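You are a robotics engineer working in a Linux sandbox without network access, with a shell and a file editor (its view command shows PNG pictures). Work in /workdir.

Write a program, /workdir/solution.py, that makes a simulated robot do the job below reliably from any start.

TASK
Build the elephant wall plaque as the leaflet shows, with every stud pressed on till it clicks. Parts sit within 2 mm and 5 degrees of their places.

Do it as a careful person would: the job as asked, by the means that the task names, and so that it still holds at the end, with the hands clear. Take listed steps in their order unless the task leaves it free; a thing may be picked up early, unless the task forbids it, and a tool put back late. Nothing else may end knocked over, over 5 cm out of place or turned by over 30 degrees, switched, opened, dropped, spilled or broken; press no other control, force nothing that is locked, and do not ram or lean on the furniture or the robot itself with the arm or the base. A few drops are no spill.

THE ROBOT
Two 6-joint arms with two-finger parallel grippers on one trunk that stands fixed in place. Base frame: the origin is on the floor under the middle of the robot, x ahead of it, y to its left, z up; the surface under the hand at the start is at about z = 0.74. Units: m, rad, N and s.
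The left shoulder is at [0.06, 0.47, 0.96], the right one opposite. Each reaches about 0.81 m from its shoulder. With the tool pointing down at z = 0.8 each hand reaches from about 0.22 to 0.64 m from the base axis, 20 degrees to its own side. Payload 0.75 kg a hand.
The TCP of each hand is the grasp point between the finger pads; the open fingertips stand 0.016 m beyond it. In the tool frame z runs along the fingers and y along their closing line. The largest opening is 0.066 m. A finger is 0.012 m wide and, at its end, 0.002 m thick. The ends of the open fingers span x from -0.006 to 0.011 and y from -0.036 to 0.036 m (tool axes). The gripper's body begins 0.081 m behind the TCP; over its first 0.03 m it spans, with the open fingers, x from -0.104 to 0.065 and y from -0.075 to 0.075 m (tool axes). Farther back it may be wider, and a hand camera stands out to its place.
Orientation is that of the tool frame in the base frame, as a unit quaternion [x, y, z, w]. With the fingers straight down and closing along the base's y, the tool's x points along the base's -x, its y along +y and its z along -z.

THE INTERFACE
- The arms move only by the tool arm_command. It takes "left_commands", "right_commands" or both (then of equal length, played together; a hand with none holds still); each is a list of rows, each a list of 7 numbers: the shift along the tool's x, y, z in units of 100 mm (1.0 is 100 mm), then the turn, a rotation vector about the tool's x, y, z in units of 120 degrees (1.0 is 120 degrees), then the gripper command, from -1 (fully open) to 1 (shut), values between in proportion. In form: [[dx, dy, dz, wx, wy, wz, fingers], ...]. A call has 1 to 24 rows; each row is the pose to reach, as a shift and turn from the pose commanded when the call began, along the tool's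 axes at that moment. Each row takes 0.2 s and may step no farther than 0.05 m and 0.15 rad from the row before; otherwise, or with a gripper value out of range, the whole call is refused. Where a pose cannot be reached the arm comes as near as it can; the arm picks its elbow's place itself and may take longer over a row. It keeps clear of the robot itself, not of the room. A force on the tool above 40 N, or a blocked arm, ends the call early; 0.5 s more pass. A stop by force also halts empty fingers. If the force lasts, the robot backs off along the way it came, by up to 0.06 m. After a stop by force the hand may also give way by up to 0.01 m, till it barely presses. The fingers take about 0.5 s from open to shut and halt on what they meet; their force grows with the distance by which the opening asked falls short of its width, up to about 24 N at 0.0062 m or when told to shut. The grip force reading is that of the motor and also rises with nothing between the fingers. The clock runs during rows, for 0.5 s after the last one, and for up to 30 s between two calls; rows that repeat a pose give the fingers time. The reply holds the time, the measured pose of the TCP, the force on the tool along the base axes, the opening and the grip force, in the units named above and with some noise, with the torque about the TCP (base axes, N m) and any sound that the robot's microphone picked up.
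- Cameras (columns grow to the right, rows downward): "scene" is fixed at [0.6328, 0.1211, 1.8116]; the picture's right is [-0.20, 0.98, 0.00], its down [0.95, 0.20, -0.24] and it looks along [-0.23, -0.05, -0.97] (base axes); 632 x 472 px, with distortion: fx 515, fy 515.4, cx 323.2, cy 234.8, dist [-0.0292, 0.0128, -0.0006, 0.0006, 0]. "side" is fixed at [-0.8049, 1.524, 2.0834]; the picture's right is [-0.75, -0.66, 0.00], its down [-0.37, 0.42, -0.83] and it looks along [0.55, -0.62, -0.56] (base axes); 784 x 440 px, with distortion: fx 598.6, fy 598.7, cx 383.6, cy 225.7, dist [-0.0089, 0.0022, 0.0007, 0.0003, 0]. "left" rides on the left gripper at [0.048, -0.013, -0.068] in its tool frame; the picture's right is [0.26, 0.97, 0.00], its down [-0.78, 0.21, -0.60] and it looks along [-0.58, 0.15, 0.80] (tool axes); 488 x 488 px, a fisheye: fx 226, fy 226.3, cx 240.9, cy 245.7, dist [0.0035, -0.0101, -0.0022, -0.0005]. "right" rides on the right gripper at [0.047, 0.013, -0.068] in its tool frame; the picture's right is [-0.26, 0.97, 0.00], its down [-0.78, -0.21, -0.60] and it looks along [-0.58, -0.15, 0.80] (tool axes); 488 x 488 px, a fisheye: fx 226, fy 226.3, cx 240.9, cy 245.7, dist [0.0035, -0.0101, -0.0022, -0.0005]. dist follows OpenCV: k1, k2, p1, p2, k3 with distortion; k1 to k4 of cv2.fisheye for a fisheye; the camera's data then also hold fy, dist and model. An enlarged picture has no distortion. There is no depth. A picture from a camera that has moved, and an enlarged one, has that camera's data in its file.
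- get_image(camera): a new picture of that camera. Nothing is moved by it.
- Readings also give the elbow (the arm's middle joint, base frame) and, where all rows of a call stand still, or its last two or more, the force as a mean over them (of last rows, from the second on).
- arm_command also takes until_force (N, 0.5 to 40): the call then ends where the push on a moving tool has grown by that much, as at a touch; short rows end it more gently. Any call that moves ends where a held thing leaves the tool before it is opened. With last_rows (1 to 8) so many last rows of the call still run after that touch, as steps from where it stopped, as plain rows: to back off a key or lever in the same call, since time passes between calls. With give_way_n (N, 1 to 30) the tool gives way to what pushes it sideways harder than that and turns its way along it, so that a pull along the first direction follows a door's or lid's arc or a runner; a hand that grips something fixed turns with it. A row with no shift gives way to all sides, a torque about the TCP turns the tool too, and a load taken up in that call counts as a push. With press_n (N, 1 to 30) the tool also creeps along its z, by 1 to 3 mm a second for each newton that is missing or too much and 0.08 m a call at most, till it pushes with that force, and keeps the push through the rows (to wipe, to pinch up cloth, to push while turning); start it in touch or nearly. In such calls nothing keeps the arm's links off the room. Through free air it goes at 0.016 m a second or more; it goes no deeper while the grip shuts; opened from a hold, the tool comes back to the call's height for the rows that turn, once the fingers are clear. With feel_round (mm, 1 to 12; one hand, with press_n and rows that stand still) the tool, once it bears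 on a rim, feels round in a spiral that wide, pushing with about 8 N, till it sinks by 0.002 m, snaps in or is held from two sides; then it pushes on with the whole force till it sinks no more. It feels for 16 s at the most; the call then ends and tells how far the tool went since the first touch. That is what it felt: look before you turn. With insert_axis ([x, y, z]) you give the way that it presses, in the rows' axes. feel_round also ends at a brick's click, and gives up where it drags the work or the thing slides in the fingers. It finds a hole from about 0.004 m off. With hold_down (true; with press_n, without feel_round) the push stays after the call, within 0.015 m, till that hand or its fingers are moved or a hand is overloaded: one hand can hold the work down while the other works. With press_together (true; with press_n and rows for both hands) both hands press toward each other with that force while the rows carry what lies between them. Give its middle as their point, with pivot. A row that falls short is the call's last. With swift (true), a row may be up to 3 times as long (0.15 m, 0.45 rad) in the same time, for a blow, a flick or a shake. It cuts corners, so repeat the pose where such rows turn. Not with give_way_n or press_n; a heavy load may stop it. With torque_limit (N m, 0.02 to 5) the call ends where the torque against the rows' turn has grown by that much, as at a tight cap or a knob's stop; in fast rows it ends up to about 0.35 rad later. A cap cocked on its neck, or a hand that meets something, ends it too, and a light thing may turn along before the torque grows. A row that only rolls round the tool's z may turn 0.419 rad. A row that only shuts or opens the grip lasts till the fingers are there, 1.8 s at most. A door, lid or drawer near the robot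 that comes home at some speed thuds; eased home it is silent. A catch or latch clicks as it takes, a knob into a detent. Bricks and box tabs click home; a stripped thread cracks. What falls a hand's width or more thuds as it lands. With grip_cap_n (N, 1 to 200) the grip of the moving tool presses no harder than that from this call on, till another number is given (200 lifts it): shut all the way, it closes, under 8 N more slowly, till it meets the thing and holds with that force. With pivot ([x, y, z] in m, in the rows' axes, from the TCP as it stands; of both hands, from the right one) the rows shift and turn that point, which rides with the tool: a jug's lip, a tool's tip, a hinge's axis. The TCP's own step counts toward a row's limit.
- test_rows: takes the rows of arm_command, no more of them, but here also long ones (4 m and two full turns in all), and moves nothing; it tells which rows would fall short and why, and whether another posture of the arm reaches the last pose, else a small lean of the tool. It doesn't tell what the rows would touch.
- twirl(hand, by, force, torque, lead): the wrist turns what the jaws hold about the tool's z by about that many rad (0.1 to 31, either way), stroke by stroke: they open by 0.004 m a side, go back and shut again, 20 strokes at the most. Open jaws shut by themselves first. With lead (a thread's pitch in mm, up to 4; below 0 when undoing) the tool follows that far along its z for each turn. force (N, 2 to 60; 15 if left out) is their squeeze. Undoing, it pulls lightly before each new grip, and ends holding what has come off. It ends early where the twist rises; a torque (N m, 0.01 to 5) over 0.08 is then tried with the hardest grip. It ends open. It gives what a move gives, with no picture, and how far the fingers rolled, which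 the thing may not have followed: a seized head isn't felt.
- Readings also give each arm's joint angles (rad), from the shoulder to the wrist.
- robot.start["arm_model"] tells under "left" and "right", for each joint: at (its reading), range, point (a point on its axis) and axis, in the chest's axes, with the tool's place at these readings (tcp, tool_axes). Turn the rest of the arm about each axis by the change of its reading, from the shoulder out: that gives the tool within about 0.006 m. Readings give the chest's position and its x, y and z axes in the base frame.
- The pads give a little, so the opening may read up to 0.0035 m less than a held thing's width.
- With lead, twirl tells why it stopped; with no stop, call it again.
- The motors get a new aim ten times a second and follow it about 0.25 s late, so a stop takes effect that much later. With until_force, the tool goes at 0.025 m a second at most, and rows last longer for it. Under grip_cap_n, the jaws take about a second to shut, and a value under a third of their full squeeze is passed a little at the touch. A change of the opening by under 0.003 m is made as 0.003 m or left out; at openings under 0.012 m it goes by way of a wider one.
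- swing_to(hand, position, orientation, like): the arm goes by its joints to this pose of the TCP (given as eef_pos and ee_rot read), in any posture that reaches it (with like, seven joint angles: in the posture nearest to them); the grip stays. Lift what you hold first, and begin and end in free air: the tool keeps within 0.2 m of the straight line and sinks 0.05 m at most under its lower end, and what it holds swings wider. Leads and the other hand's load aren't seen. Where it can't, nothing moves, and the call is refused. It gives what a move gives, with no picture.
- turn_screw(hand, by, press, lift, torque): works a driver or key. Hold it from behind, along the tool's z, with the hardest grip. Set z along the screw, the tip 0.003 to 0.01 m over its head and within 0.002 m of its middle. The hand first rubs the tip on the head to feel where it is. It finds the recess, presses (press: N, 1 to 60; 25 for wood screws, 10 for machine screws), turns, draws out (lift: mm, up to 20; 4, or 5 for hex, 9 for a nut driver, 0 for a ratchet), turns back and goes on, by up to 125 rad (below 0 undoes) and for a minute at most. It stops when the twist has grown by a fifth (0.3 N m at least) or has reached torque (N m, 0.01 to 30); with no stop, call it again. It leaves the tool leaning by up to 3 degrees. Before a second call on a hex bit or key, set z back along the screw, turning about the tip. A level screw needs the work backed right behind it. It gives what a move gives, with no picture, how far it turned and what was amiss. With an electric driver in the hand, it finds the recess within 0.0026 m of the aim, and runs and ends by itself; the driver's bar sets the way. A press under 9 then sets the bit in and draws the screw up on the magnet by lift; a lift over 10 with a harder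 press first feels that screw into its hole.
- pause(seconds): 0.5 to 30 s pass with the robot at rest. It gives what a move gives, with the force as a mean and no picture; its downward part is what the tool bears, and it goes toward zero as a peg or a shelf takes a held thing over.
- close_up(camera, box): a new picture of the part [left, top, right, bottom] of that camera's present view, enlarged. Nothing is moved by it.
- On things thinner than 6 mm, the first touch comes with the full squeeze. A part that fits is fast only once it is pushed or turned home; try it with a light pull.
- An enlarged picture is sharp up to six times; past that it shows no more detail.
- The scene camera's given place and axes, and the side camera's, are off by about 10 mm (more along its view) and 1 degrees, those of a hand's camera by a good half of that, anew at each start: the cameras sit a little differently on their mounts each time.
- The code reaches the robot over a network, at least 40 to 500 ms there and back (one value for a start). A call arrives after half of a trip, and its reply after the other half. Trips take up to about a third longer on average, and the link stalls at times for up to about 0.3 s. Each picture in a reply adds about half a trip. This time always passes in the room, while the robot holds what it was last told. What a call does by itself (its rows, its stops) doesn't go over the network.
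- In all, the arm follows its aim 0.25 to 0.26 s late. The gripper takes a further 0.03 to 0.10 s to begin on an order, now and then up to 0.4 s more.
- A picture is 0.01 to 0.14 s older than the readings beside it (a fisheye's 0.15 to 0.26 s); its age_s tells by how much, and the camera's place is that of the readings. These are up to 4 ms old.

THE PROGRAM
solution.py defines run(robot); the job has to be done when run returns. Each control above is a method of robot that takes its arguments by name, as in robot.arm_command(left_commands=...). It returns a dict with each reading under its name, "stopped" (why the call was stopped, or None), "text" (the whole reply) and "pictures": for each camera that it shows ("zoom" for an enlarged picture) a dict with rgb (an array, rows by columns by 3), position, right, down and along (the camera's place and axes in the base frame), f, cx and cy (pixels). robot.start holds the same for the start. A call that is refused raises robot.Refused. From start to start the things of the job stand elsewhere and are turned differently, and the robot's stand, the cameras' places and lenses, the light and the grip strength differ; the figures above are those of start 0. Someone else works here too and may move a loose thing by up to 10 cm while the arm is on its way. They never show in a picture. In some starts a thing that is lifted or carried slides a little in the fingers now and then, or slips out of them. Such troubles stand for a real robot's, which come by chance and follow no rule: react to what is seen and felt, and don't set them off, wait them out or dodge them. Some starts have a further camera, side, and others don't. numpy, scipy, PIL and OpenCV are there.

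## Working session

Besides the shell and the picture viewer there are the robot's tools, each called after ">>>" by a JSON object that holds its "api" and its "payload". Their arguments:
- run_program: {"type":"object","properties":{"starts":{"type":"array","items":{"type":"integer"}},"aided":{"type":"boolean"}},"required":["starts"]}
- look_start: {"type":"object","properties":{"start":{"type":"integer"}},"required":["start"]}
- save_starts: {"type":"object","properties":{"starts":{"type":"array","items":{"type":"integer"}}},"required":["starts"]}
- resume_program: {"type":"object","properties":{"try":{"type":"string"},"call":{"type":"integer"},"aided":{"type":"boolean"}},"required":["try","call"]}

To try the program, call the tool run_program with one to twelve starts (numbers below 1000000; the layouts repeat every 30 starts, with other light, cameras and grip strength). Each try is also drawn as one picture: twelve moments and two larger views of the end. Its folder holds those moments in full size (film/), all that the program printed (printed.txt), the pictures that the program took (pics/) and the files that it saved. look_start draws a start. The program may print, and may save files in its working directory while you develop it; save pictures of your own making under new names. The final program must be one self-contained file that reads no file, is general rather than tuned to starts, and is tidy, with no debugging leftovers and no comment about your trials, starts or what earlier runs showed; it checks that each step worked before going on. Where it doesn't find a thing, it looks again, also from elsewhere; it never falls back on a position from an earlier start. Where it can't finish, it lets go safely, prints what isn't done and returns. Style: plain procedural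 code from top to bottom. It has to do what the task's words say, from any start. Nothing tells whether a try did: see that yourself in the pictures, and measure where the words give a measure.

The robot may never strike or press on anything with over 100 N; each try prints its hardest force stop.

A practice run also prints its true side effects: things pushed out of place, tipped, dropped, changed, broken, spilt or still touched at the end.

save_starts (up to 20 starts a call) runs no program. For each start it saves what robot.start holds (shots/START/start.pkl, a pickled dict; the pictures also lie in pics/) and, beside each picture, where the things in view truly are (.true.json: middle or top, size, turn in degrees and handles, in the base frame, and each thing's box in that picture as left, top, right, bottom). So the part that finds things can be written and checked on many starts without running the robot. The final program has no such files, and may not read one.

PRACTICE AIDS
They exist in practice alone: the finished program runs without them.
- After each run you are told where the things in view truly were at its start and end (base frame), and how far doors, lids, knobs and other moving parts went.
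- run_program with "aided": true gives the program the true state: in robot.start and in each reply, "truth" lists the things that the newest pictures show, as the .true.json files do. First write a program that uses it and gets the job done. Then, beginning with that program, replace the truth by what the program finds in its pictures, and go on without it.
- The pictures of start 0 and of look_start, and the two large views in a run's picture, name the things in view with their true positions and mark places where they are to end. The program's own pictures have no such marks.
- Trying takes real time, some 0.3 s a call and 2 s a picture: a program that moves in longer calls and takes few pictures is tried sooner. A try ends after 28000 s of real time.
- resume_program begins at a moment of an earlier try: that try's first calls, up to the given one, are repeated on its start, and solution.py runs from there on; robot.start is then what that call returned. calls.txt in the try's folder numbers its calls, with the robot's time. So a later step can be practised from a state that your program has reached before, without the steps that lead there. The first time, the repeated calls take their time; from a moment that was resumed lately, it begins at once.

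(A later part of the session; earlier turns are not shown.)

```bash
cd /workdir && cat src/s0_head.py src/s1_models.py src/s9_run.py
```

```text
"""Builds the elephant wall plaque: ten flat parts go over the pins, then ten studs are pressed on.

Lengths are in mm and poses are 4 x 4 matrices.  Every thing has its own frame on its top face, z up.
The hand cameras measure each thing by its printed marks, and the hand is steered by what they see.
"""
from itertools import combinations

import cv2
import numpy as np
from numpy.lib.stride_tricks import sliding_window_view
from numpy.linalg import inv, norm
from scipy.optimize import least_squares
from scipy.spatial.transform import Rotation


# ---------------------------------------------------------------- small geometry

def pose(rotation=np.eye(3), place=(0, 0, 0)):
    result = np.eye(4)
    result[:3, :3], result[:3, 3] = rotation, place
    return result


def twist(v):
    """The pose of a shift v[:3] and a rotation vector v[3:]."""
    return pose(Rotation.from_rotvec(v[3:6]).as_matrix(), v[:3])


def untwist(T):
    return np.r_[T[:3, 3], Rotation.from_matrix(T[:3, :3]).as_rotvec()]


def flat(x=0, y=0, z=0, yaw=0):
    return twist(np.array([x, y, z, 0, 0, yaw], float))


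def yaw_of(T):
    return np.arctan2(T[1, 0], T[0, 0])


def carry(T, points):
    return np.asarray(points, float) @ T[:3, :3].T + T[:3, 3]


def raised(T, height):
    return flat(z=height) @ T


def lifted(points, z=0.0):
    points = np.asarray(points, float)
    return np.concatenate([points, np.full(points.shape[:-1] + (1,), z)], -1)


def polygon(text):
    return np.array(text.replace(",", " ").split(), float).reshape(-1, 2)


def circle(centre, radius, count=32):
    angles = np.arange(count) * 2 * np.pi / count
    return np.add(centre, radius * np.c_[np.cos(angles), np.sin(angles)])


def box(x0, y0, x1, y1):
    return np.array([[x0, y0], [x1, y0], [x1, y1], [x0, y1]], float)


def depth_in(shape, point):
    """How far a point lies inside a polygon, seen from above."""
    return cv2.pointPolygonTest(shape[:, :2].astype(np.float32), (float(point[0]), float(point[1])), True)


def walk(shape, step, first=0.5):
    """Points evenly spread round a closed polygon, with the normals there."""
    edges = np.roll(shape, -1, 0) - shape
    lengths = norm(edges, axis=1)
    ends = np.cumsum(lengths)
    count = max(4, round(ends[-1] / step))
    at = (np.arange(count) + first) * ends[-1] / count
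    k = np.searchsorted(ends, at)
    along = edges[k] / lengths[k, None]
    return shape[k] + along * (at - ends[k] + lengths[k])[:, None], along[:, ::-1] * [1, -1]


# ---------------------------------------------------------------- the kit

# The dark line that is printed just inside the edge of each part, and the other marks on the top faces.
BODY = polygon("""
    -86.9,17.4 -85.9,19.9 -84.3,21.7 -83,22.4 -79.7,23.6 -74.7,24.2 -64.8,24.4 -58.3,25 -34.5,28.2 -21,29.6
    -18.7,28.7 25.2,28.6 27.5,30 34.5,29.2 41.3,27.8 46.6,26.2 53.1,23.5 59.5,19.4 68.6,14.5 73.4,11.3 76,8.8
    78.2,5.6 80.8,-0.6 87.3,-22.7 87,-28 83.2,-24.3 77.8,-6.5 74.9,2.1 72,6.5 68.9,8.8 67.5,8.2 68.2,4.3
    68.9,-1.5 69,-6.3 67.6,-18.3 64.3,-15.7 61.3,-14 58,-12.9 53.5,-12.8 49,-14.3 45.5,-16.8 43,-20 41.3,-24.6
    33.3,-24.6 31.3,-20.6 28.6,-17.7 25,-15.7 20.1,-14.6 16.4,-15 11.5,-17.1 8.1,-20.3 5.6,-24.9 -8.3,-25.1
    -10.8,-20.4 -13.9,-17.2 -19,-14.9 -23.4,-14.6 -27.3,-15.5 -30.9,-17.4 -33.9,-20.4 -36.4,-25.6 -46,-25.6
    -48.6,-20.5 -52.4,-16.9 -58.5,-14.5 -62.6,-14.7 -65.6,-15.5 -69,-17.5 -72.2,-20.6 -77.6,-17.4 -81.3,-14.3
    -83.7,-10.6 -85.3,-6.9 -86.6,-0.7 -87.4,13.8""")
LEG = polygon("""
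    -10.8,27.7 -9.7,31.1 -7.8,33.6 -5.1,35.7 -1.7,36.8 1.6,36.8 5.1,35.7 7.8,33.6 9.6,31.3 10.8,27.9 10.9,24.3
    9.9,-13 10.9,-36 -13.9,-36 -13.9,-31.2 -10,-24.2 -8.9,-8.3 -10.9,25.7""")
TRUNK = polygon("""
    -40.5,27 -36.5,34.4 -32.6,38.4 -29.5,39.8 -25.2,39.4 -21,37.2 -18.1,34.6 -15.4,31.2 -13.4,27.7 -12.2,23.7
    -11.2,9.6 -9.7,-4.9 -8.8,-8.9 -6.1,-13.5 -3.3,-16.6 0.4,-19 6.2,-14.6 13.5,-7 20.4,3.7 23.4,6.7 27.4,8.3
    30.5,8.5 34.4,7.5 37.4,5.1 39.3,2.6 40.4,-1.7 39.7,-6.5 33.9,-18 30.4,-24 25.8,-29.8 20.7,-33.7 14.7,-36.9
    9.4,-38.9 3.3,-39.9 -3.4,-39.2 -9.5,-36.2 -14.4,-32.2 -18.3,-27.6 -20.9,-23.7 -23.4,-18.5 -25,-12.7
    -25.6,-6.6 -25.8,12.1 -25.2,21.8 -25.8,24.8 -28.5,28.7 -33.3,23.9 -35.4,22.7 -37.6,22.7 -39.8,24.3""")
HOWDAH = polygon("""
    -21.9,-25.4 -21.9,-3.1 -24.4,-1.1 -23.7,2 -21.3,5.6 -18.6,8.6 -15.2,11.8 -9.4,16.2 -3.1,19.2 -3.4,22.5
    -2.4,24.1 0,25.1 2.4,24.1 3.4,22.5 3.1,19.2 9.4,16.2 15.2,11.8 18.6,8.6 21.3,5.6 23.7,2 24.4,-1.1 21.9,-3.1
    21.9,-25.4""")
HOWDAH_DOTS = polygon("""
    -19.2,-3.5 -19.2,-12.3 -19.2,-16.8 -19.2,-21.3 -16.1,-22.6 -11.6,-22.6 -7.2,-22.6 -2.8,-22.6 1.7,-22.6
    6.1,-22.6 10.6,-22.6 15,-22.6 19.3,-22.4 19.3,-18 19.2,-13.5 19.2,-4.6 20.6,-0.6 19.9,2.8 17,6.3 13.8,9.3
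    10.4,12.2 6.7,14.5 2.6,16.4 -1.6,17 -5.6,15.1 -9.4,12.8 -12.9,10.1 -16.2,7.1 -19.2,3.8 -21.5,0.1""")
HEAD = polygon("""
    -28.4,6.6 -27.4,12.3 -26.5,16 -24.6,20.1 -22.8,22.3 -20.9,24 -17.4,26.2 -13.5,27.6 -8.9,28.8 -1.4,29.2
    7,28.1 12.1,26.2 16,24.1 18.9,21.4 22.1,17.2 24.1,13.7 25.8,9.7 27.4,4.7 28.1,0.8 28.5,-4.4 28.2,-9.8
    27.1,-14.7 25.5,-18.3 22.8,-21.1 18.9,-23.5 14.6,-25.3 10.1,-26.7 2.3,-28.6 -3.4,-29.1 -9.3,-28.9
    -13.1,-27.7 -16,-25.9 -18.9,-23.2 -22.4,-18.3 -25.6,-12 -27.4,-5.9 -28.5,1.4""")
TUSK = polygon("""
    -23.6,-15.1 -22.6,-14.6 -11.6,-18.8 -2.4,-19.4 -1,-20.5 -1,-22.5 -2.1,-24.7 -4,-25.9 -7.5,-25.9 -12.2,-24.8
    -14.9,-23.5 -19.6,-19.7""")
CAP = polygon("""
    -23.6,20.8 -15.6,24.8 -5.9,28.1 1.8,28.5 4.6,27.9 6.4,26.4 5.9,25 3,22.8 -0.3,21 -4.9,19.3 -12.3,18.6
    -21.7,19.2""")
CLOTH = polygon("""
    -29.7,-17.3 -27.2,18.7 -26.3,20.1 -24.6,20.9 24.6,20.9 26.3,20.1 27.2,18.7 29.7,-17.3 29.4,-19.2 28.1,-20.6
    26.2,-21 -26.2,-21 -28.1,-20.6 -29.4,-19.2""")
CLOTH_BAND = polygon("-27.4,-18.7 -24.9,18.6 24.9,18.6 27.4,-18.7")
CLOTH_FLOWER = polygon("""
    0,16 -1.9,15.4 -3.8,13.5 -6.2,13 -7.6,11.9 -8.3,10 -7.7,6.9 -8.3,4.4 -7.9,2.6 -6.9,1.3 -3.7,0.3 -2.3,-1.2
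    0,-2.2 2.3,-1.2 3.7,0.3 6.9,1.3 7.9,2.6 8.3,4.4 7.7,6.9 8.3,10 7.6,11.9 6.2,13 3.8,13.5 1.9,15.4""")
EAR = polygon("""
    -18.8,6.3 -18.5,10.6 -18,13.6 -16.6,17.1 -15,19.9 -12.2,23.1 -9.5,25.2 -6.1,26.4 -3.5,26.5 -0.4,26.3
    4.4,25.2 7.3,24.1 9.8,22.7 12.5,20.1 15,16.8 17,12.5 18.4,7.5 18.8,2.6 18.2,-2.6 16.1,-10.3 14.1,-14.8
    11.6,-18.1 8.1,-21.9 3.2,-25.5 0.1,-26.5 -2.6,-26.2 -5.4,-24.5 -8.5,-21.7 -11.9,-17.7 -14,-14.2 -15.5,-11.3
    -16.8,-7.6 -18.3,-1.3""")
EAR_LINE = polygon("""
    -16,6.2 -15.7,10 -15.2,13.1 -13.6,16.8 -12.1,19 -10.1,21.2 -7,23.2 -5.3,23.5 0,23.3 5,21.9 8.3,20.1
    10.6,17.8 12.5,15.4 15.1,9.5 15.7,6.4 16,2.5 15.2,-2.5 14.1,-7.1 11.5,-13.4 9.5,-16.4 6.7,-19.1 3.3,-21.9
    1.4,-23 0,-23.5 -1.8,-23.3 -3.8,-22 -6.3,-19.8 -10.2,-15.4 -13.1,-9.5 -14.3,-6.1 -15.4,-1.3""")
PETAL = polygon("0,6 1.4,6.7 3.6,8.7 5.1,12.7 4.4,14 2.7,15.7 0,17 -2.7,15.7 -4.4,14 -5.1,12.7 -3.6,8.7 -1.4,6.7")

ORANGE, RED, YELLOW, PINK = (175, 87, 45), (145, 50, 43), (185, 147, 30), (165, 69, 93)
WHITE, INK, TEAL, GREEN, WOOD = (195, 195, 195), (45, 28, 22), (45, 110, 105), (42, 97, 58), (135, 110, 78)
BRASS, BLACK = (150, 112, 42), (30, 30, 30)
THICK = 10.0        # of every flat part
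RIM = 0.9           # from the dark line to the edge


def part(colour, line, holes, bore, marks=()):
    """A mark is (colour, polygon, width of its stroke or 0 if it is filled)."""
    marks = list(marks) + [(INK, line, 0.55)] + [(INK, circle(hole, bore), 0) for hole in holes]
    points, outward = walk(line if cv2.contourArea(line.astype(np.float32), True) > 0 else line[::-1], 2.0)
    edge = points + RIM * outward
    return {"colour": colour, "line": line, "holes": np.array(holes), "marks": marks, "step": 1.0, "grain": 0.05,
            "edge": edge, "thick": THICK, "rims": np.array([lifted(edge), lifted(edge, -THICK)]),
            "outward": lifted(outward)}


def overturned(model):
    """A part that lies on its face: only the edges and the holes show in its bare wood."""
    holes, bore = model["holes"] * [-1, 1], circle((0, 0), 1, 16)
    edge, outward = walk(model["edge"][::-1] * [-1, 1], 2.0)
    rims = np.array([lifted(edge), lifted(edge, -THICK)])
    return {"colour": WOOD, "edge": edge, "thick": THICK, "holes": holes, "rims": rims, "outward": lifted(outward),
            "sites": np.vstack(list(rims) + [lifted(hole + 3.3 * bore) for hole in holes]),
            "normals": lifted(np.vstack([outward] * 2 + [bore] * len(holes))), "leans": np.radians([-35])}


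def stud(colour, radius, thick, bevel, inlay=0):
    """A round stud with a bevelled top, which may bear a disc of another colour."""
    round_ = circle((0, 0), 1, 48)
    rims = np.array([lifted(round_ * r, z) for r, z in ((radius - bevel, 0), (radius, -bevel), (radius, -thick))])
    outward, rings = lifted(round_), list(rims)
    if inlay:
        rings.append(lifted(round_ * inlay))
        rims = np.concatenate([rims, np.tile(rings[-1], (3, 1, 1))], 1)
        outward = np.vstack([outward, -outward])
    return {"colour": colour, "edge": round_ * radius, "thick": thick, "rims": rims, "outward": outward,
            "sites": np.vstack(rings), "normals": np.tile(lifted(round_), (len(rings), 1)),
            "holes": np.zeros((1, 2)), "radius": radius, "inlay": inlay}


def plaque():
    corners = ((140, 96), (-140, 96), (-140, -96), (140, -96))
    band = np.vstack([circle(corner, 4)[np.arange(8 * k, 8 * k + 9) % 32] for k, corner in enumerate(corners)])
    dots, across = walk(np.roll(band, -9, 0), 7.0227, first=0.931)
    marks = [(RED, band, 3.3), (GREEN, box(-70.2, -91.3, 136, -89.1), 0)]
    for centre in ((118, 74), (-118, -74)):
        shapes = [(TEAL, carry(flat(*centre, 0, k * np.pi / 4), lifted(PETAL))[:, :2]) for k in range(8)]
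        for colour, shape in shapes + [(YELLOW, circle(centre, 5))]:
            marks += [(colour, shape, 0), (INK, shape, 0.45)]
    return {"colour": WHITE, "around": WOOD, "line": box(-148, -104, 148, 104), "marks": marks, "step": 3.0,
            "edge": box(-148, -104, 148, 104), "grain": 0.1, "dots": (dots, across[:, ::-1] * [1, -1])}


KIT = {
    "plaque": plaque(),
    "body": part(ORANGE, BODY, [(-74.23, 17.13), (-73.24, -2.83), (-16.32, -0.94), (21.64, -1.01)], 3.3,
                 [(INK, circle((86.4, -28.6), 5.2), 0)]),
    "leg": part(ORANGE, LEG, [(0, 26), (0, -18)], 3.3),
    "trunk": part(ORANGE, TRUNK, [(-16.38, -12.28), (29.57, -0.36)], 3.3),
    "howdah": part(RED, HOWDAH, [(0, -0.5), (0, -17.5)], 3.25,
                   [(YELLOW, circle(dot, 0.85), 0) for dot in HOWDAH_DOTS]
                   + [(YELLOW, box(-21.6, -10.2, 21.6, -8.65), 0)]),
    "head": part(ORANGE, HEAD, [(-13.45, 9.22), (16.54, 7.22), (17.56, -12.73)], 3.43,
                 [(RED, CAP, 0), (WHITE, TUSK, 0), (INK, TUSK, 0.5),
                  (WHITE, circle((-13.5, 9.2), 8.5), 0), (INK, circle((-13.5, 9.2), 8.5), 0.5)]),
    "cloth": part(YELLOW, CLOTH, [(-19, -7), (19, -7)], 3.37,
                  [(RED, CLOTH_BAND, 2.0), (GREEN, CLOTH_FLOWER, 0), (YELLOW, circle((0, 6.93), 3.8), 0),
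                   (RED, circle((0, 6.93), 2.6), 0)]),
    "ear": part(PINK, EAR, [(-5.08, 10.38), (-4.1, -9.6)], 3.5, [(WHITE, EAR_LINE, 0.5)]),
    "yellow stud": stud(YELLOW, 10.0, 10.7, 1.22, 3.45),
    "mirror stud": stud(BRASS, 8.03, 10.7, 1.22, 5.76),
    "black stud": stud(BLACK, 6.5, 10.7, 1.22),
    "pin": stud(WOOD, 2.95, 17, 1.0),
}
OVER = "overturned "
KIT.update({OVER + kind: overturned(model) for kind, model in KIT.items() if "marks" in model and "holes" in model})

# The plaque's pins: x, y and height.
PINS = {
    "trunk": (-114, 14, 16.6), "eye": (-68, 26, 26.8), "upper neck": (-38, 24, 37), "lower neck": (-37, 4, 29.4),
    "front back": (20, 6, 26.8), "rear back": (58, 6, 26.8), "roof": (39, 64, 16.6), "seat": (39, 47, 9),
    "hip 1": (-24, -22, 9), "hip 2": (14, -22, 9), "hip 3": (56, -22, 9), "hip 4": (92, -20, 9),
    "foot 1": (-30.88, -65.46, 16.6), "foot 2": (12.46, -65.97, 16.6),
    "foot 3": (57.54, -65.97, 16.6), "foot 4": (99.64, -63.33, 16.6),
}
LAYER = 10.1

# The leaflet's steps in their order: the kind of thing, the layers below it and the pins for its holes.
STEPS = (
    [("body", 0, ["upper neck", "lower neck", "front back", "rear back"])]
    + [("leg", 0, [f"hip {k}", f"foot {k}"]) for k in (1, 2, 3, 4)]
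    + [("howdah", 0, ["roof", "seat"]), ("trunk", 0, ["trunk", "eye"])]
    + [("cloth", 1, ["front back", "rear back"]), ("head", 1, ["eye", "upper neck", "lower neck"])]
    + [("ear", 2, ["upper neck", "lower neck"])]
    + [("yellow stud", 1, [f"foot {k}"]) for k in (1, 2, 3, 4)]
    + [("mirror stud", 1, ["trunk"]), ("mirror stud", 3, ["upper neck"]), ("mirror stud", 1, ["roof"])]
    + [("mirror stud", 2, ["front back"]), ("mirror stud", 2, ["rear back"]), ("black stud", 2, ["eye"])]
)


def place_of(kind, layers, pins):
    """The pose on the plaque that puts a thing's holes over these pins."""
    holes, spots = KIT[kind]["holes"] @ [1, 1j], np.array([PINS[pin][:2] for pin in pins]) @ [1, 1j]
    yaw = np.angle(np.vdot(holes - holes.mean(), spots - spots.mean()))
    middle = spots.mean() - holes.mean() * np.exp(1j * yaw)
    return flat(middle.real, middle.imag, layers * LAYER + KIT[kind]["thick"] + 0.5 * ("radius" in KIT[kind]), yaw)


# ---------------------------------------------------------------- the job

def get_ready(robot):
    """Finds the plaque, learns the arms' errors on it and finds the things in the trays."""
    left, right = ARMS.values()
    WORK["plaque"] = find_plaque(robot)
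    calibrate(robot, left)
    survey(robot, left, (200, 340, 480))
    for _ in range(3):      # the arms agree only if the plaque has stayed put meanwhile
        calibrate(robot, right)
        before = WORK["plaque"]
        refind_plaque(robot, left)
        dbg("agree", gap(before, WORK["plaque"])[:3])  #D
        if norm(gap(before, WORK["plaque"])[:2]) < 6:
            break
    survey(robot, right, (200, 340, 480))


def build(robot):
    """Works through the leaflet.  Stops at a step that fails in all its tries."""
    for kind, layers, pins in STEPS[len(WORK["fitted"]):]:
        snapshot()  #D
        troubled = False
        for _ in range(14):
            try:
                if troubled:
                    clear_up(robot)
                    troubled = False
                if advance(robot, kind, place_of(kind, layers, pins), pins):
                    break
            except (RuntimeError, robot.Refused) as trouble:
                print(f"Trying again: {trouble}.")
                dbg("TROUBLE", trouble)  #D
                troubled = True
        else:
            return


def run(robot):
    set_up(robot)
    try:
        get_ready(robot)
        build(robot)
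    except (RuntimeError, robot.Refused) as trouble:
        print(f"Giving up: {trouble}.")
    for _ in range(5):
        try:
            clear_up(robot)
            for arm in ARMS.values():
                park(robot, arm)
            break
        except (RuntimeError, robot.Refused) as trouble:
            print(f"The hands aren't drawn back yet: {trouble}.")
    missing = [kind for kind, _, _ in STEPS[len(WORK["fitted"]):]]
    print("Not fitted: " + ", ".join(missing) + "." if missing else "The plaque is built.")
```

```bash
cd /workdir && cat src/s4_move.py src/s6_plan.py
```

```text
# ---------------------------------------------------------------- moving

ARMS = {}       # for each hand: its chain as told and as calibrated, its camera, its readings and its last command
SHUNNED = {}    # for a kind of thing and a hand: an added cost for each grasp, after a trouble
WORK = {
    "plaque": None,             # its pose
    "loose": [],                # the things that are yet to be fitted
    "fitted": [],               # kinds and their places on the plaque
    "clicks": 0,                # how many were heard
    "doubt": None,              # a place that needs another look
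    "tried": [],                # places where the held thing couldn't be laid down
    "missed": [],               # things that a close look didn't bear out
    "dropped": set(),           # the kinds that have fallen out of the fingers
    "vacant": [],               # places off the plaque from which things were taken
    "slides": [],               # how far the hands have slid the plaque, each time
}


def set_up(robot):
    for hand in ("left", "right"):
        chain = read_chain(robot.start, hand)
        lens = robot.start["pictures"][hand]
        mount = inv(read_tool(robot.start, hand)) @ read_camera(lens)
        ARMS[hand] = {"hand": hand, "told": chain, "true": chain, "mount": mount, "camera": mount,
                      "lens": lens, "opening": 66, "way": np.zeros(6), "load": None, "thing": None}
    note(robot.start)
    for arm in ARMS.values():
        arm["aim"] = arm["q"] + sag(arm, arm["q"])[0]
    for model in KIT.values():
        if "marks" in model:
            prepare(model)


def note(reply):
    """Keeps a reply's readings.  The joint angles are coarse, so the tool's pose is blended into them."""
    for hand, arm in ARMS.items():
        q = np.array(reply[hand + "_joint angles"])[JOINTS]
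        T, jacobian = forward(arm["told"], q)
        weights = 0.0007 / np.repeat([0.1, 0.0008], 3)
        rows, misses = jacobian * weights[:, None], gap(T, read_tool(reply, hand)) * weights
        arm["q"] = q + np.linalg.solve(rows.T @ rows + np.eye(6), rows.T @ misses)
        arm["width"], arm["push"] = 1000 * reply[hand + "_gripper_width"], reply[hand + "_ft_force"][2]
    WORK["clicks"] += any(sound in str(reply.get("heard", "")) for sound in ("snap", "click"))
    if reply.get("heard"): dbg("HEARD", reply["heard"])  #D


def tool(arm):
    return forward(arm["true"], arm["q"])[0]


def sag(arm, q):
    """How far each joint's command has to lie beyond q for the arm's weight, and how far for its friction."""
    lever = -forward(arm["told"], q)[1][2, 1] / 500
    return (np.array([0, 9.8 - 29.4 * lever, -9, 0, 0, 0]) / 1000,
            np.array([5.5, 15.2 * lever - 2.8, 7, 2, 2.5, 4.5]) / 1000)


def play(robot, arm, aims):
    """Sends joint commands as rows, split where a step would be too long.  Returns the last reply."""
    path = [arm["aim"]]
    for aim in aims:
        step = gap(forward(arm["told"], path[-1])[0], forward(arm["told"], aim)[0])
        path += list(np.linspace(path[-1], aim, int(max(norm(step[:3]) / 42, norm(step[3:]) / 0.135)) + 2)[1:])
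    for first in range(1, len(path), 24):
        base = inv(forward(arm["told"], arm["aim"])[0])
        steps = [untwist(base @ forward(arm["told"], aim)[0]) for aim in path[first:first + 24]]
        rows = [np.r_[v[:3] / 100, v[3:] / np.radians(120), 1 - arm["opening"] / 33] for v in steps]
        reply = robot.arm_command(**{arm["hand"] + "_commands": np.round(rows, 5).tolist()})
        note(reply)
        arm["aim"] = arm["q"] if reply["stopped"] else path[first:first + 24][-1]
        if any("out of reach" in key for key in reply):
            arm["aim"], reply = arm["q"] + sag(arm, arm["q"])[0], dict(reply, stopped="it is out of reach")
        if reply["stopped"]:
            dbg("STOPPED", reply["stopped"])  #D
            break
    return reply


def move(robot, arm, *goals, rest=3):
    """Takes the tool along straight lines through these poses, and lets it come to rest."""
    path, aims = [arm["q"]], []
    for goal in goals:
        path += line(arm["true"], path[-1], goal)
    for before, q in zip(path, path[1:]):
        arm["way"] = np.clip(arm["way"] + (q - before) / 0.002, -1, 1)
        weight, friction = sag(arm, q)
        aims.append(q + weight + arm["way"] * friction)
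    stopped = play(robot, arm, aims + aims[-1:] * rest)["stopped"]
    if stopped or np.abs(arm["q"] - path[-1]).max() > 0.3:
        raise RuntimeError(f"the {arm['hand']} arm didn't get to its goal ({stopped or 'it went astray'})")
    if rest:
        weight, friction = sag(arm, arm["q"])
        slack = np.clip(arm["aim"] - arm["q"] - weight, -friction - 0.008, friction + 0.008)
        arm["aim"] = arm["q"] + weight + 0.6 * slack + 0.4 * arm["way"] * friction


def nudge(robot, arm, shift):
    """Shifts the command without any turn, which the arm follows most truly."""
    count = int(norm(shift) / 8) + 1
    start = forward(arm["told"], arm["aim"])[0]
    shift = start[:3, :3] @ forward(arm["true"], arm["aim"])[0][:3, :3].T @ shift
    aims = [solve(arm["told"], flat(*shift * (k + 1) / count) @ start, arm["aim"]) for k in range(count)]
    return play(robot, arm, aims + aims[-1:])


def ease(robot, arm):
    """Takes the push off whatever the tool bears on."""
    play(robot, arm, [arm["q"] + sag(arm, arm["q"])[0]] * 2)


def grip(robot, arm, opening):
    arm["opening"] = np.clip(opening, 0, 66)
    return play(robot, arm, [arm["aim"]] * 3)


def sink(robot, arm, goal, point, gates, room, force=7, skid=np.inf):
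    """Lowers the tool to goal, or till the push reads force (N) or makes it skid.  Returns the height that is left.

    It steers a point that rides with the tool.  A gate is a height at which something could be met;
    there the point has to be in line to within room."""
    waits = []
    for _ in range(48):
        T, jacobian = forward(arm["true"], arm["q"])
        miss = carry(goal, point) - carry(T, point)
        height, miss = -miss[2], miss * [1, 1, 0]
        TRACE.append("%.1f/%.1f/%.0f" % (height, norm(miss), arm["push"]))  #D
        if height < 0.7 or arm["push"] > force + max(0, stretch(arm["true"], T) - 520) / 25:
            break
        if arm["push"] > 5.5 and norm(miss) > skid and height < max(gates):
            break
        if gates and height < max(gates) - 2:
            miss = miss * max(0, 1 - 0.4 / (norm(miss) + 1e-9))
        gate = max([gate for gate in gates if gate < height + 1], default=None)
        if gate is None:
            drop = min(height + 0.3, np.clip(stretch(arm["true"], T) / 70, 3.5, 7) if arm["push"] < 5 else 3)
        elif height > gate + 5:
            drop = min(height - gate - 3.5, 7)
        elif norm(miss) > room and waits.count(gate) < 9:
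            drop, waits = 0.4 * (height > gate + 1.6), waits + [gate]
        else:
            drop = min(max(height - gate, 0) + 3, height + 0.3)
        across = jacobian[:3, 0] / norm(jacobian[:3, 0])
        shift = np.clip(0.45 * miss, -3, 3) - [0, 0, drop]
        if abs(miss @ across) > 0.25:
            way = np.sign(miss @ across)
            shift += (way - arm["way"][0]) * 0.0039 * jacobian[:3, 0]
            arm["way"][0] = way
        if nudge(robot, arm, shift)["stopped"]:
            raise RuntimeError(f"the {arm['hand']} arm was stopped on its way down")
    dbg("sink s%.0f" % stretch(arm["true"], tool(arm)), " ".join(TRACE)); TRACE.clear()  #D
    return height


def bearing_on(arm, point, forces):
    """How far beyond its place each soft joint has to be commanded for these forces at a point of the tool."""
    T, jacobian = forward(arm["true"], arm["q"])
    return np.asarray(forces) @ (jacobian[:3] + np.cross(jacobian[3:].T, T[:3, :3] @ point).T) / STIFFNESS


def wriggle(robot, arm, point):
    """Bears lightly on a point of the tool and leans to all sides, so that a hole slips over its pin's bevel."""
    slack = arm["q"] + sag(arm, arm["q"])[0]
    leans = np.vstack([circle((0, 0), 1.6, 14), np.zeros((2, 2))])
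    before = carry(tool(arm), point)  #D
    play(robot, arm, list(slack + bearing_on(arm, point, lifted(leans, -10))))
    dbg("wriggle", carry(tool(arm), point) - before, arm["push"])  #D


def press(robot, arm, point, force, depth):
    """Pushes a point of the tool straight down, harder each time, till a click, this force (N) or this depth."""
    clicks, start, slack, sunk = WORK["clicks"], tool(arm), arm["aim"] - arm["q"], 0
    for push in np.arange(4, force + 8, 4):
        aim = solve(arm["true"], raised(start, -sunk), arm["q"]) + slack + bearing_on(arm, point, (0, 0, -push))
        reply = play(robot, arm, [aim] * 2)
        sunk = carry(start, point)[2] - carry(tool(arm), point)[2]
        TRACE.append("%.1f(%.1f,%.1f)%.0fN" % (sunk, *(carry(tool(arm), point) - carry(start, point))[:2], arm["push"]))  #D
        if reply["stopped"] or WORK["clicks"] > clicks or arm["push"] > force or sunk > depth:
            break
    dbg("press", " ".join(TRACE)); TRACE.clear()  #D
    ease(robot, arm)


def drag(robot, arm, shift):
    """Moves the tool level in small steps, with whatever it bears on.  Stops if it jams."""
    goal = flat(*shift, -0.3) @ tool(arm)
    for _ in range(24):
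        miss = gap(tool(arm), goal)[:3]
        TRACE.append("%s%.0f" % (miss.round(), arm["push"]))  #D
        done = miss[:2] @ shift < 2 * norm(shift) or arm["push"] > 21
        if done or nudge(robot, arm, np.clip(0.7 * miss, -4, 4))["stopped"]:
            break
    dbg("drag", " ".join(TRACE)); TRACE.clear()  #D


def travel(robot, arm, goal, rest=3):
    """Goes up, across and down to goal.  A wide turn is made over the near half of the table."""
    start, stops = tool(arm), []
    wide = norm(gap(start, goal)[3:]) > 0.5
    for T in (start, goal):
        T = raised(T, max(0, WORK["plaque"][2, 3] + 62 - carry(T, TIP)[2]))
        stops.append([T, flat(x=(np.clip(T[0, 3], 285, WORK["plaque"][0, 3] - 20) - T[0, 3]) * wide) @ T])
    way = [start] + stops[0] + stops[1][::-1] + [goal]
    move(robot, arm, *[T for before, T in zip(way, way[1:]) if T is goal or norm(gap(before, T)) > 2], rest=rest)


def flipped(arm):
    return arm["q"][4] < 0 or abs(arm["q"][3]) > 2 or tool(arm)[2, 2] > -0.4


def park(robot, arm):
    """Takes a hand up and back to its own side, out of the other's way.  A wrist that has flipped is swung back."""
    home = leaning(arm["told"]["points"][1] * [1, 0.9, 0] + [240, 0, 950])
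    if flipped(arm):
        nudge(robot, arm, np.array([0, 0, 100]))
        note(robot.swing_to(hand=arm["hand"], position=(home[:3, 3] / 1000).tolist(), orientation=[0, 1, 0, 0],
                            like=np.insert(posture(arm["told"], home), 2, 0).tolist()))
        arm["aim"] = posture(arm["told"], home)
    elif norm(gap(tool(arm), home)[:3]) > 30:
        if WORK["plaque"] is None:
            move(robot, arm, home, rest=0)
        else:
            travel(robot, arm, home, rest=0)


def take_turn(robot, arm):
    for other in ARMS.values():
        if other is not arm:
            park(robot, other)


# ---------------------------------------------------------------- choosing a hand and a grip

LEANS = np.radians([-25, -17, -9, 0, 9, 17, 24, 30])
BULK = lifted(box(-104, -45, 65, 45), -81)      # the corners of the gripper's body, in the tool frame
HULL = np.array([(x, side * y, z) for x, y, z in ((-3, 42, 8), (-90, 8, -113), (28, 28, -91)) for side in (1, -1)])
STAND = np.array([200, 880])                    # the robot keeps the hull ahead of this x or above this z


def pinches(model):
    """Pairs of opposite sides to close on: the middle, the closing line's angle, the width and a cost if unsure."""
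    if "radius" in model:
        return [(np.zeros(2), angle, 2 * model["radius"], 0) for angle in np.radians(np.arange(0, 360, 15))]
    (edge, outward), found = walk(model["edge"], 1.0), {}
    outward = np.roll(outward, 1, 0) + outward + np.roll(outward, -1, 0)
    outward /= norm(outward, axis=1)[:, None]
    spans = edge[None] - edge[:, None]
    widths = norm(spans, axis=-1) + 1e-9
    square = np.minimum((spans * outward[None]).sum(-1), -(spans * outward[:, None]).sum(-1)) / widths
    for i, j in np.argwhere((square > 0.975) & (widths > 12) & (widths < 60)):
        middle, angle, half = (edge[i] + edge[j]) / 2, np.arctan2(*spans[i, j][::-1]), widths[i, j] / 2
        along, across = carry(inv(flat(*middle, 0, angle)), lifted(edge))[:, :2].T
        if np.abs(along[(np.abs(across) < 8) & (np.abs(along) < half + 10)]).max() < half + 1:
            touching = [((np.abs(along - side) < 0.7) & (np.abs(across) < 5)).sum() for side in (half, -half)]
            unsure = sum(3 / min(count, 8) for count in touching) - 0.75 + 60 * (1 - square[i, j])
            key = (round(angle / 0.3), *np.round(middle / 8))
            if key not in found or unsure < found[key][3]:
                found[key] = (middle, angle, 2 * half, unsure)
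    return list(found.values())


def grasps(kind):
    """The tool's poses in a thing's frame, with their widths and costs.

    The fingertips stay above its foot, and near its holes, where a rubbing pin can't tip it."""
    model = KIT[kind]
    if "grasps" not in model:
        found = []
        for middle, angle, width, unsure in pinches(model):
            lever = (middle - model["holes"].mean(0)) @ [np.sin(angle), -np.cos(angle)]
            for lean in model.get("leans", LEANS):
                T = leaning((0, 0, 0), angle - np.pi / 2, lean)
                tip = np.r_[middle + 2.5 * T[:2, 2], 2.3 + 6.5 * abs(np.sin(lean)) - model["thick"]]
                cost = (lean / (0.27 if lean > 0 else 0.5)) ** 2 + (lever / 14) ** 2 + unsure + max(0, width - 54) / 4
                found.append((pose(T[:3, :3], tip - T[:3, :3] @ TIP), width, cost))
        model["grasps"] = [np.array(column) for column in zip(*found)]
    return model["grasps"]


def obstacles(but):
    """Points on the upper edges of all that stands on the table, except one thing."""
    pins = [lifted(circle((x, y), 3, 6), z) for x, y, height in PINS.values() for z in np.arange(height, 0, -7)]
    plaque = carry(WORK["plaque"], np.vstack(pins + [lifted(walk(KIT["plaque"]["line"], 5)[0])]))
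    return np.vstack([plaque] + [outline_of(thing)[::2] for thing in WORK["loose"] + fitted() if thing is not but])


def elbow_room(poses, widths, points):
    """For each pose of the tool, how far a finger could move outward before the hand touched one of the points."""
    points, back = points[norm(points - poses[:, :3, 3].mean(0), axis=1) < 190], inv(poses).astype(np.float32)
    x, y, z = np.moveaxis(back[:, :3, :3] @ points.T.astype(np.float32) + back[:, :3, 3:], 1, 0)
    up, half = float(TIP[2]) - z, widths[:, None].astype(np.float32) / 2
    beside = (up > -0.8) & (x > -8.5 - 0.15 * up) & (x < 11 + 0.32 * up) & (np.abs(y) > half - 1)
    room = np.where(beside, np.abs(y) - half - 1.5 - 0.4 * up, 30)
    by_body = (z < -74) & (x > -110) & (x < 70) & (np.abs(y) < 80)
    by_camera = (z < -52) & (x > 15) & (x < 80) & (np.abs(y) < 50)
    return np.where(by_body | by_camera, -1, room).min(1, initial=30)


def reach_costs(arm, poses, weight, margin=1):
    """How hard each pose is for an arm: far out, near a joint's limit or the robot's stand, or past the work."""
    out = poses[:, :3, :3] @ WRIST + poses[:, :3, 3] - arm["true"]["points"][1]
    length = np.maximum(norm(out, axis=1), norm(out + [0, 0, 55 * margin], axis=1))
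    forearm, _, bend = wrist_bends(arm["true"], poses)
    x, y, _ = np.einsum("nji,nj->in", poses[:, :3, :3], forearm)
    roll = np.abs(np.arctan2(y, -x))
    shoulder = upper_arm(out) + arm["true"]["at"][1] - arm["told"]["at"][1]
    hull, bulk = (np.einsum("nij,mj->nmi", poses[:, :3, :3], points) + poses[:, None, :3, 3] for points in (HULL, BULK))
    q = posture(arm["true"], drawn_in(arm["true"], leaning(poses[:, :3, 3].mean(0))))
    told = carry(forward(arm["told"], q)[0] @ inv(forward(arm["true"], q)[0]), hull)
    clear = (np.minimum(hull, told)[..., ::2] - STAND).max(2).min(1)
    far = np.maximum(carry(WORK["plaque"], lifted(KIT["plaque"]["line"]))[:, 0].max() - 25, poses[:, 0, 3] + 10)
    past = (bulk[..., 0] - 0.3 * (bulk[..., 2] - WORK["plaque"][2, 3])).max(1) - far
    cost = (weight * (np.maximum(length - 490, 0) / 46) ** 2 + (np.maximum(past, 0) / 15) ** 2
            + (np.maximum(28 - clear, 0) / 6) ** 2 + np.maximum(roll - 2.5, 0) * 3)
    within_reach = ((length < STRETCH + 5 * (1 - margin)) & (roll < 2.98 - 0.18 * margin) & (bend > BEND + 0.1 * margin)
                    & (shoulder < arm["told"]["range"][1, 1] - 0.02 * margin) & (clear > -8)
                    & (bulk[..., 2].min(1) > WORK["plaque"][2, 3]))
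    return np.where(within_reach, cost, np.inf)


def grasp_costs(arm, kind, T, points, weight):
    """The cost of each grasp of a thing that lies at T."""
    poses, widths, _ = grasps(kind)
    costs = reach_costs(arm, T @ poses, weight)
    near = np.isfinite(costs)
    if near.any():
        room = elbow_room(T @ poses[near], widths[near], points)
        costs[near] += np.where(room > 2.5, (np.maximum(10 - room, 0) / 3) ** 2, np.inf)
    return costs


def resting_places(kind, points):
    """Poses on the plaque, or on its first layer of parts, where a thing can be laid down for another grip."""
    model, places = KIT[kind], []
    heights = np.full((400, 400), -9, np.float32)
    for shape, place in [(KIT["plaque"]["line"], flat())] + [(KIT[other]["edge"], at) for other, at in WORK["fitted"]]:
        cv2.fillPoly(heights, [np.round(carry(place, lifted(shape))[:, :2]).astype(np.int32) + 200], place[2, 3])
    for x, y, z in sorted(carry(inv(WORK["plaque"]), points).tolist(), key=lambda point: point[2]):
        if z > heights[tuple(np.clip([round(y) + 200, round(x) + 200], 0, 399))] + 2:
            cv2.circle(heights, (round(x) + 200, round(y) + 200), 1, z, -1)
    middle = model["edge"].mean(0)
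    ground = lifted(np.vstack([(model["edge"][::2] - middle) * share + middle for share in (1, 0.7, 0.35)]))
    for level in (0, THICK):
        free = cv2.distanceTransform((heights < level + 1).astype(np.uint8), cv2.DIST_L2, 3)
        firm = cv2.erode((heights > level - 1).astype(np.uint8), np.ones((5, 5)))
        for x in np.linspace(-132, 132, 19):
            for y in np.linspace(-88, 88, 13):
                for yaw in np.radians(np.arange(0, 360, 30) if "marks" in model else [0]):
                    place = flat(x, y, level + model["thick"], yaw)
                    spots = tuple(np.clip(carry(place, ground)[:, 1::-1].T + 200, 0, 399).astype(int))
                    borne = firm[spots] > 0
                    if (borne.mean() > (0.5 if "marks" in model else 0.97) and free[spots].min() > 7
                            and norm(ground[borne, :2].mean(0) - middle) < 4):
                        places.append(place)
    return places


def turns_of(kind, place):
    """The poses that are as good as this one: a stud may be turned any way."""
    return [place @ flat(yaw=yaw) for yaw in np.radians([0] if "marks" in KIT[kind] else np.arange(0, 360, 15))]


def cheapest_end(arm, kind, place, points, weight):
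    """For each grasp, the least cost of holding a thing at a place on the plaque."""
    costs = grasp_costs(arm, kind, WORK["plaque"] @ place, points, weight)
    if "radius" in KIT[kind]:
        costs = np.tile(costs.reshape(-1, len(LEANS)).min(0), len(costs) // len(LEANS))
    return costs


def taking_costs(arm, thing, points):
    """The cost of each way to pick up a loose thing."""
    kind = thing["kind"]
    return (grasps(kind)[2] + grasp_costs(arm, kind, thing["T"], points, 0.3) + thing.get("rim", 0)
            + SHUNNED.get((kind, arm["hand"]), 0))


def plan(thing, place):
    """The best first leg of a thing's way: cost, arm, grasp, and the place on the plaque where that leg ends."""
    kind, points = thing["kind"], obstacles(thing)
    own = grasps(kind)[2]
    take = {hand: taking_costs(arm, thing, points) for hand, arm in ARMS.items()}
    give = {hand: cheapest_end(arm, kind, place, points, 1) for hand, arm in ARMS.items()}
    options = [(take[hand] + give[hand], hand, place) for hand in ARMS]
    if min(costs.min() for costs, _, _ in options) > 5:
        rests = resting_places(kind, points)
        shoulders = [arm["true"]["points"][1] for arm in ARMS.values()]
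        rests.sort(key=lambda rest: norm((WORK["plaque"] @ rest)[:3, 3] - shoulders, axis=1).max())
        for rest in rests[:60] + rests[60::len(rests) // 40 + 1]:
            there = {hand: cheapest_end(arm, kind, rest, points, 0.3) for hand, arm in ARMS.items()}
            second = min((own + there[hand] + give[hand]).min() for hand in ARMS)
            options += [(take[hand] + there[hand] + second + 3, hand, rest) for hand in ARMS]
    costs, hand, end = min(options, key=lambda option: option[0].min())
    return costs.min(), ARMS[hand], costs.argmin(), end
```

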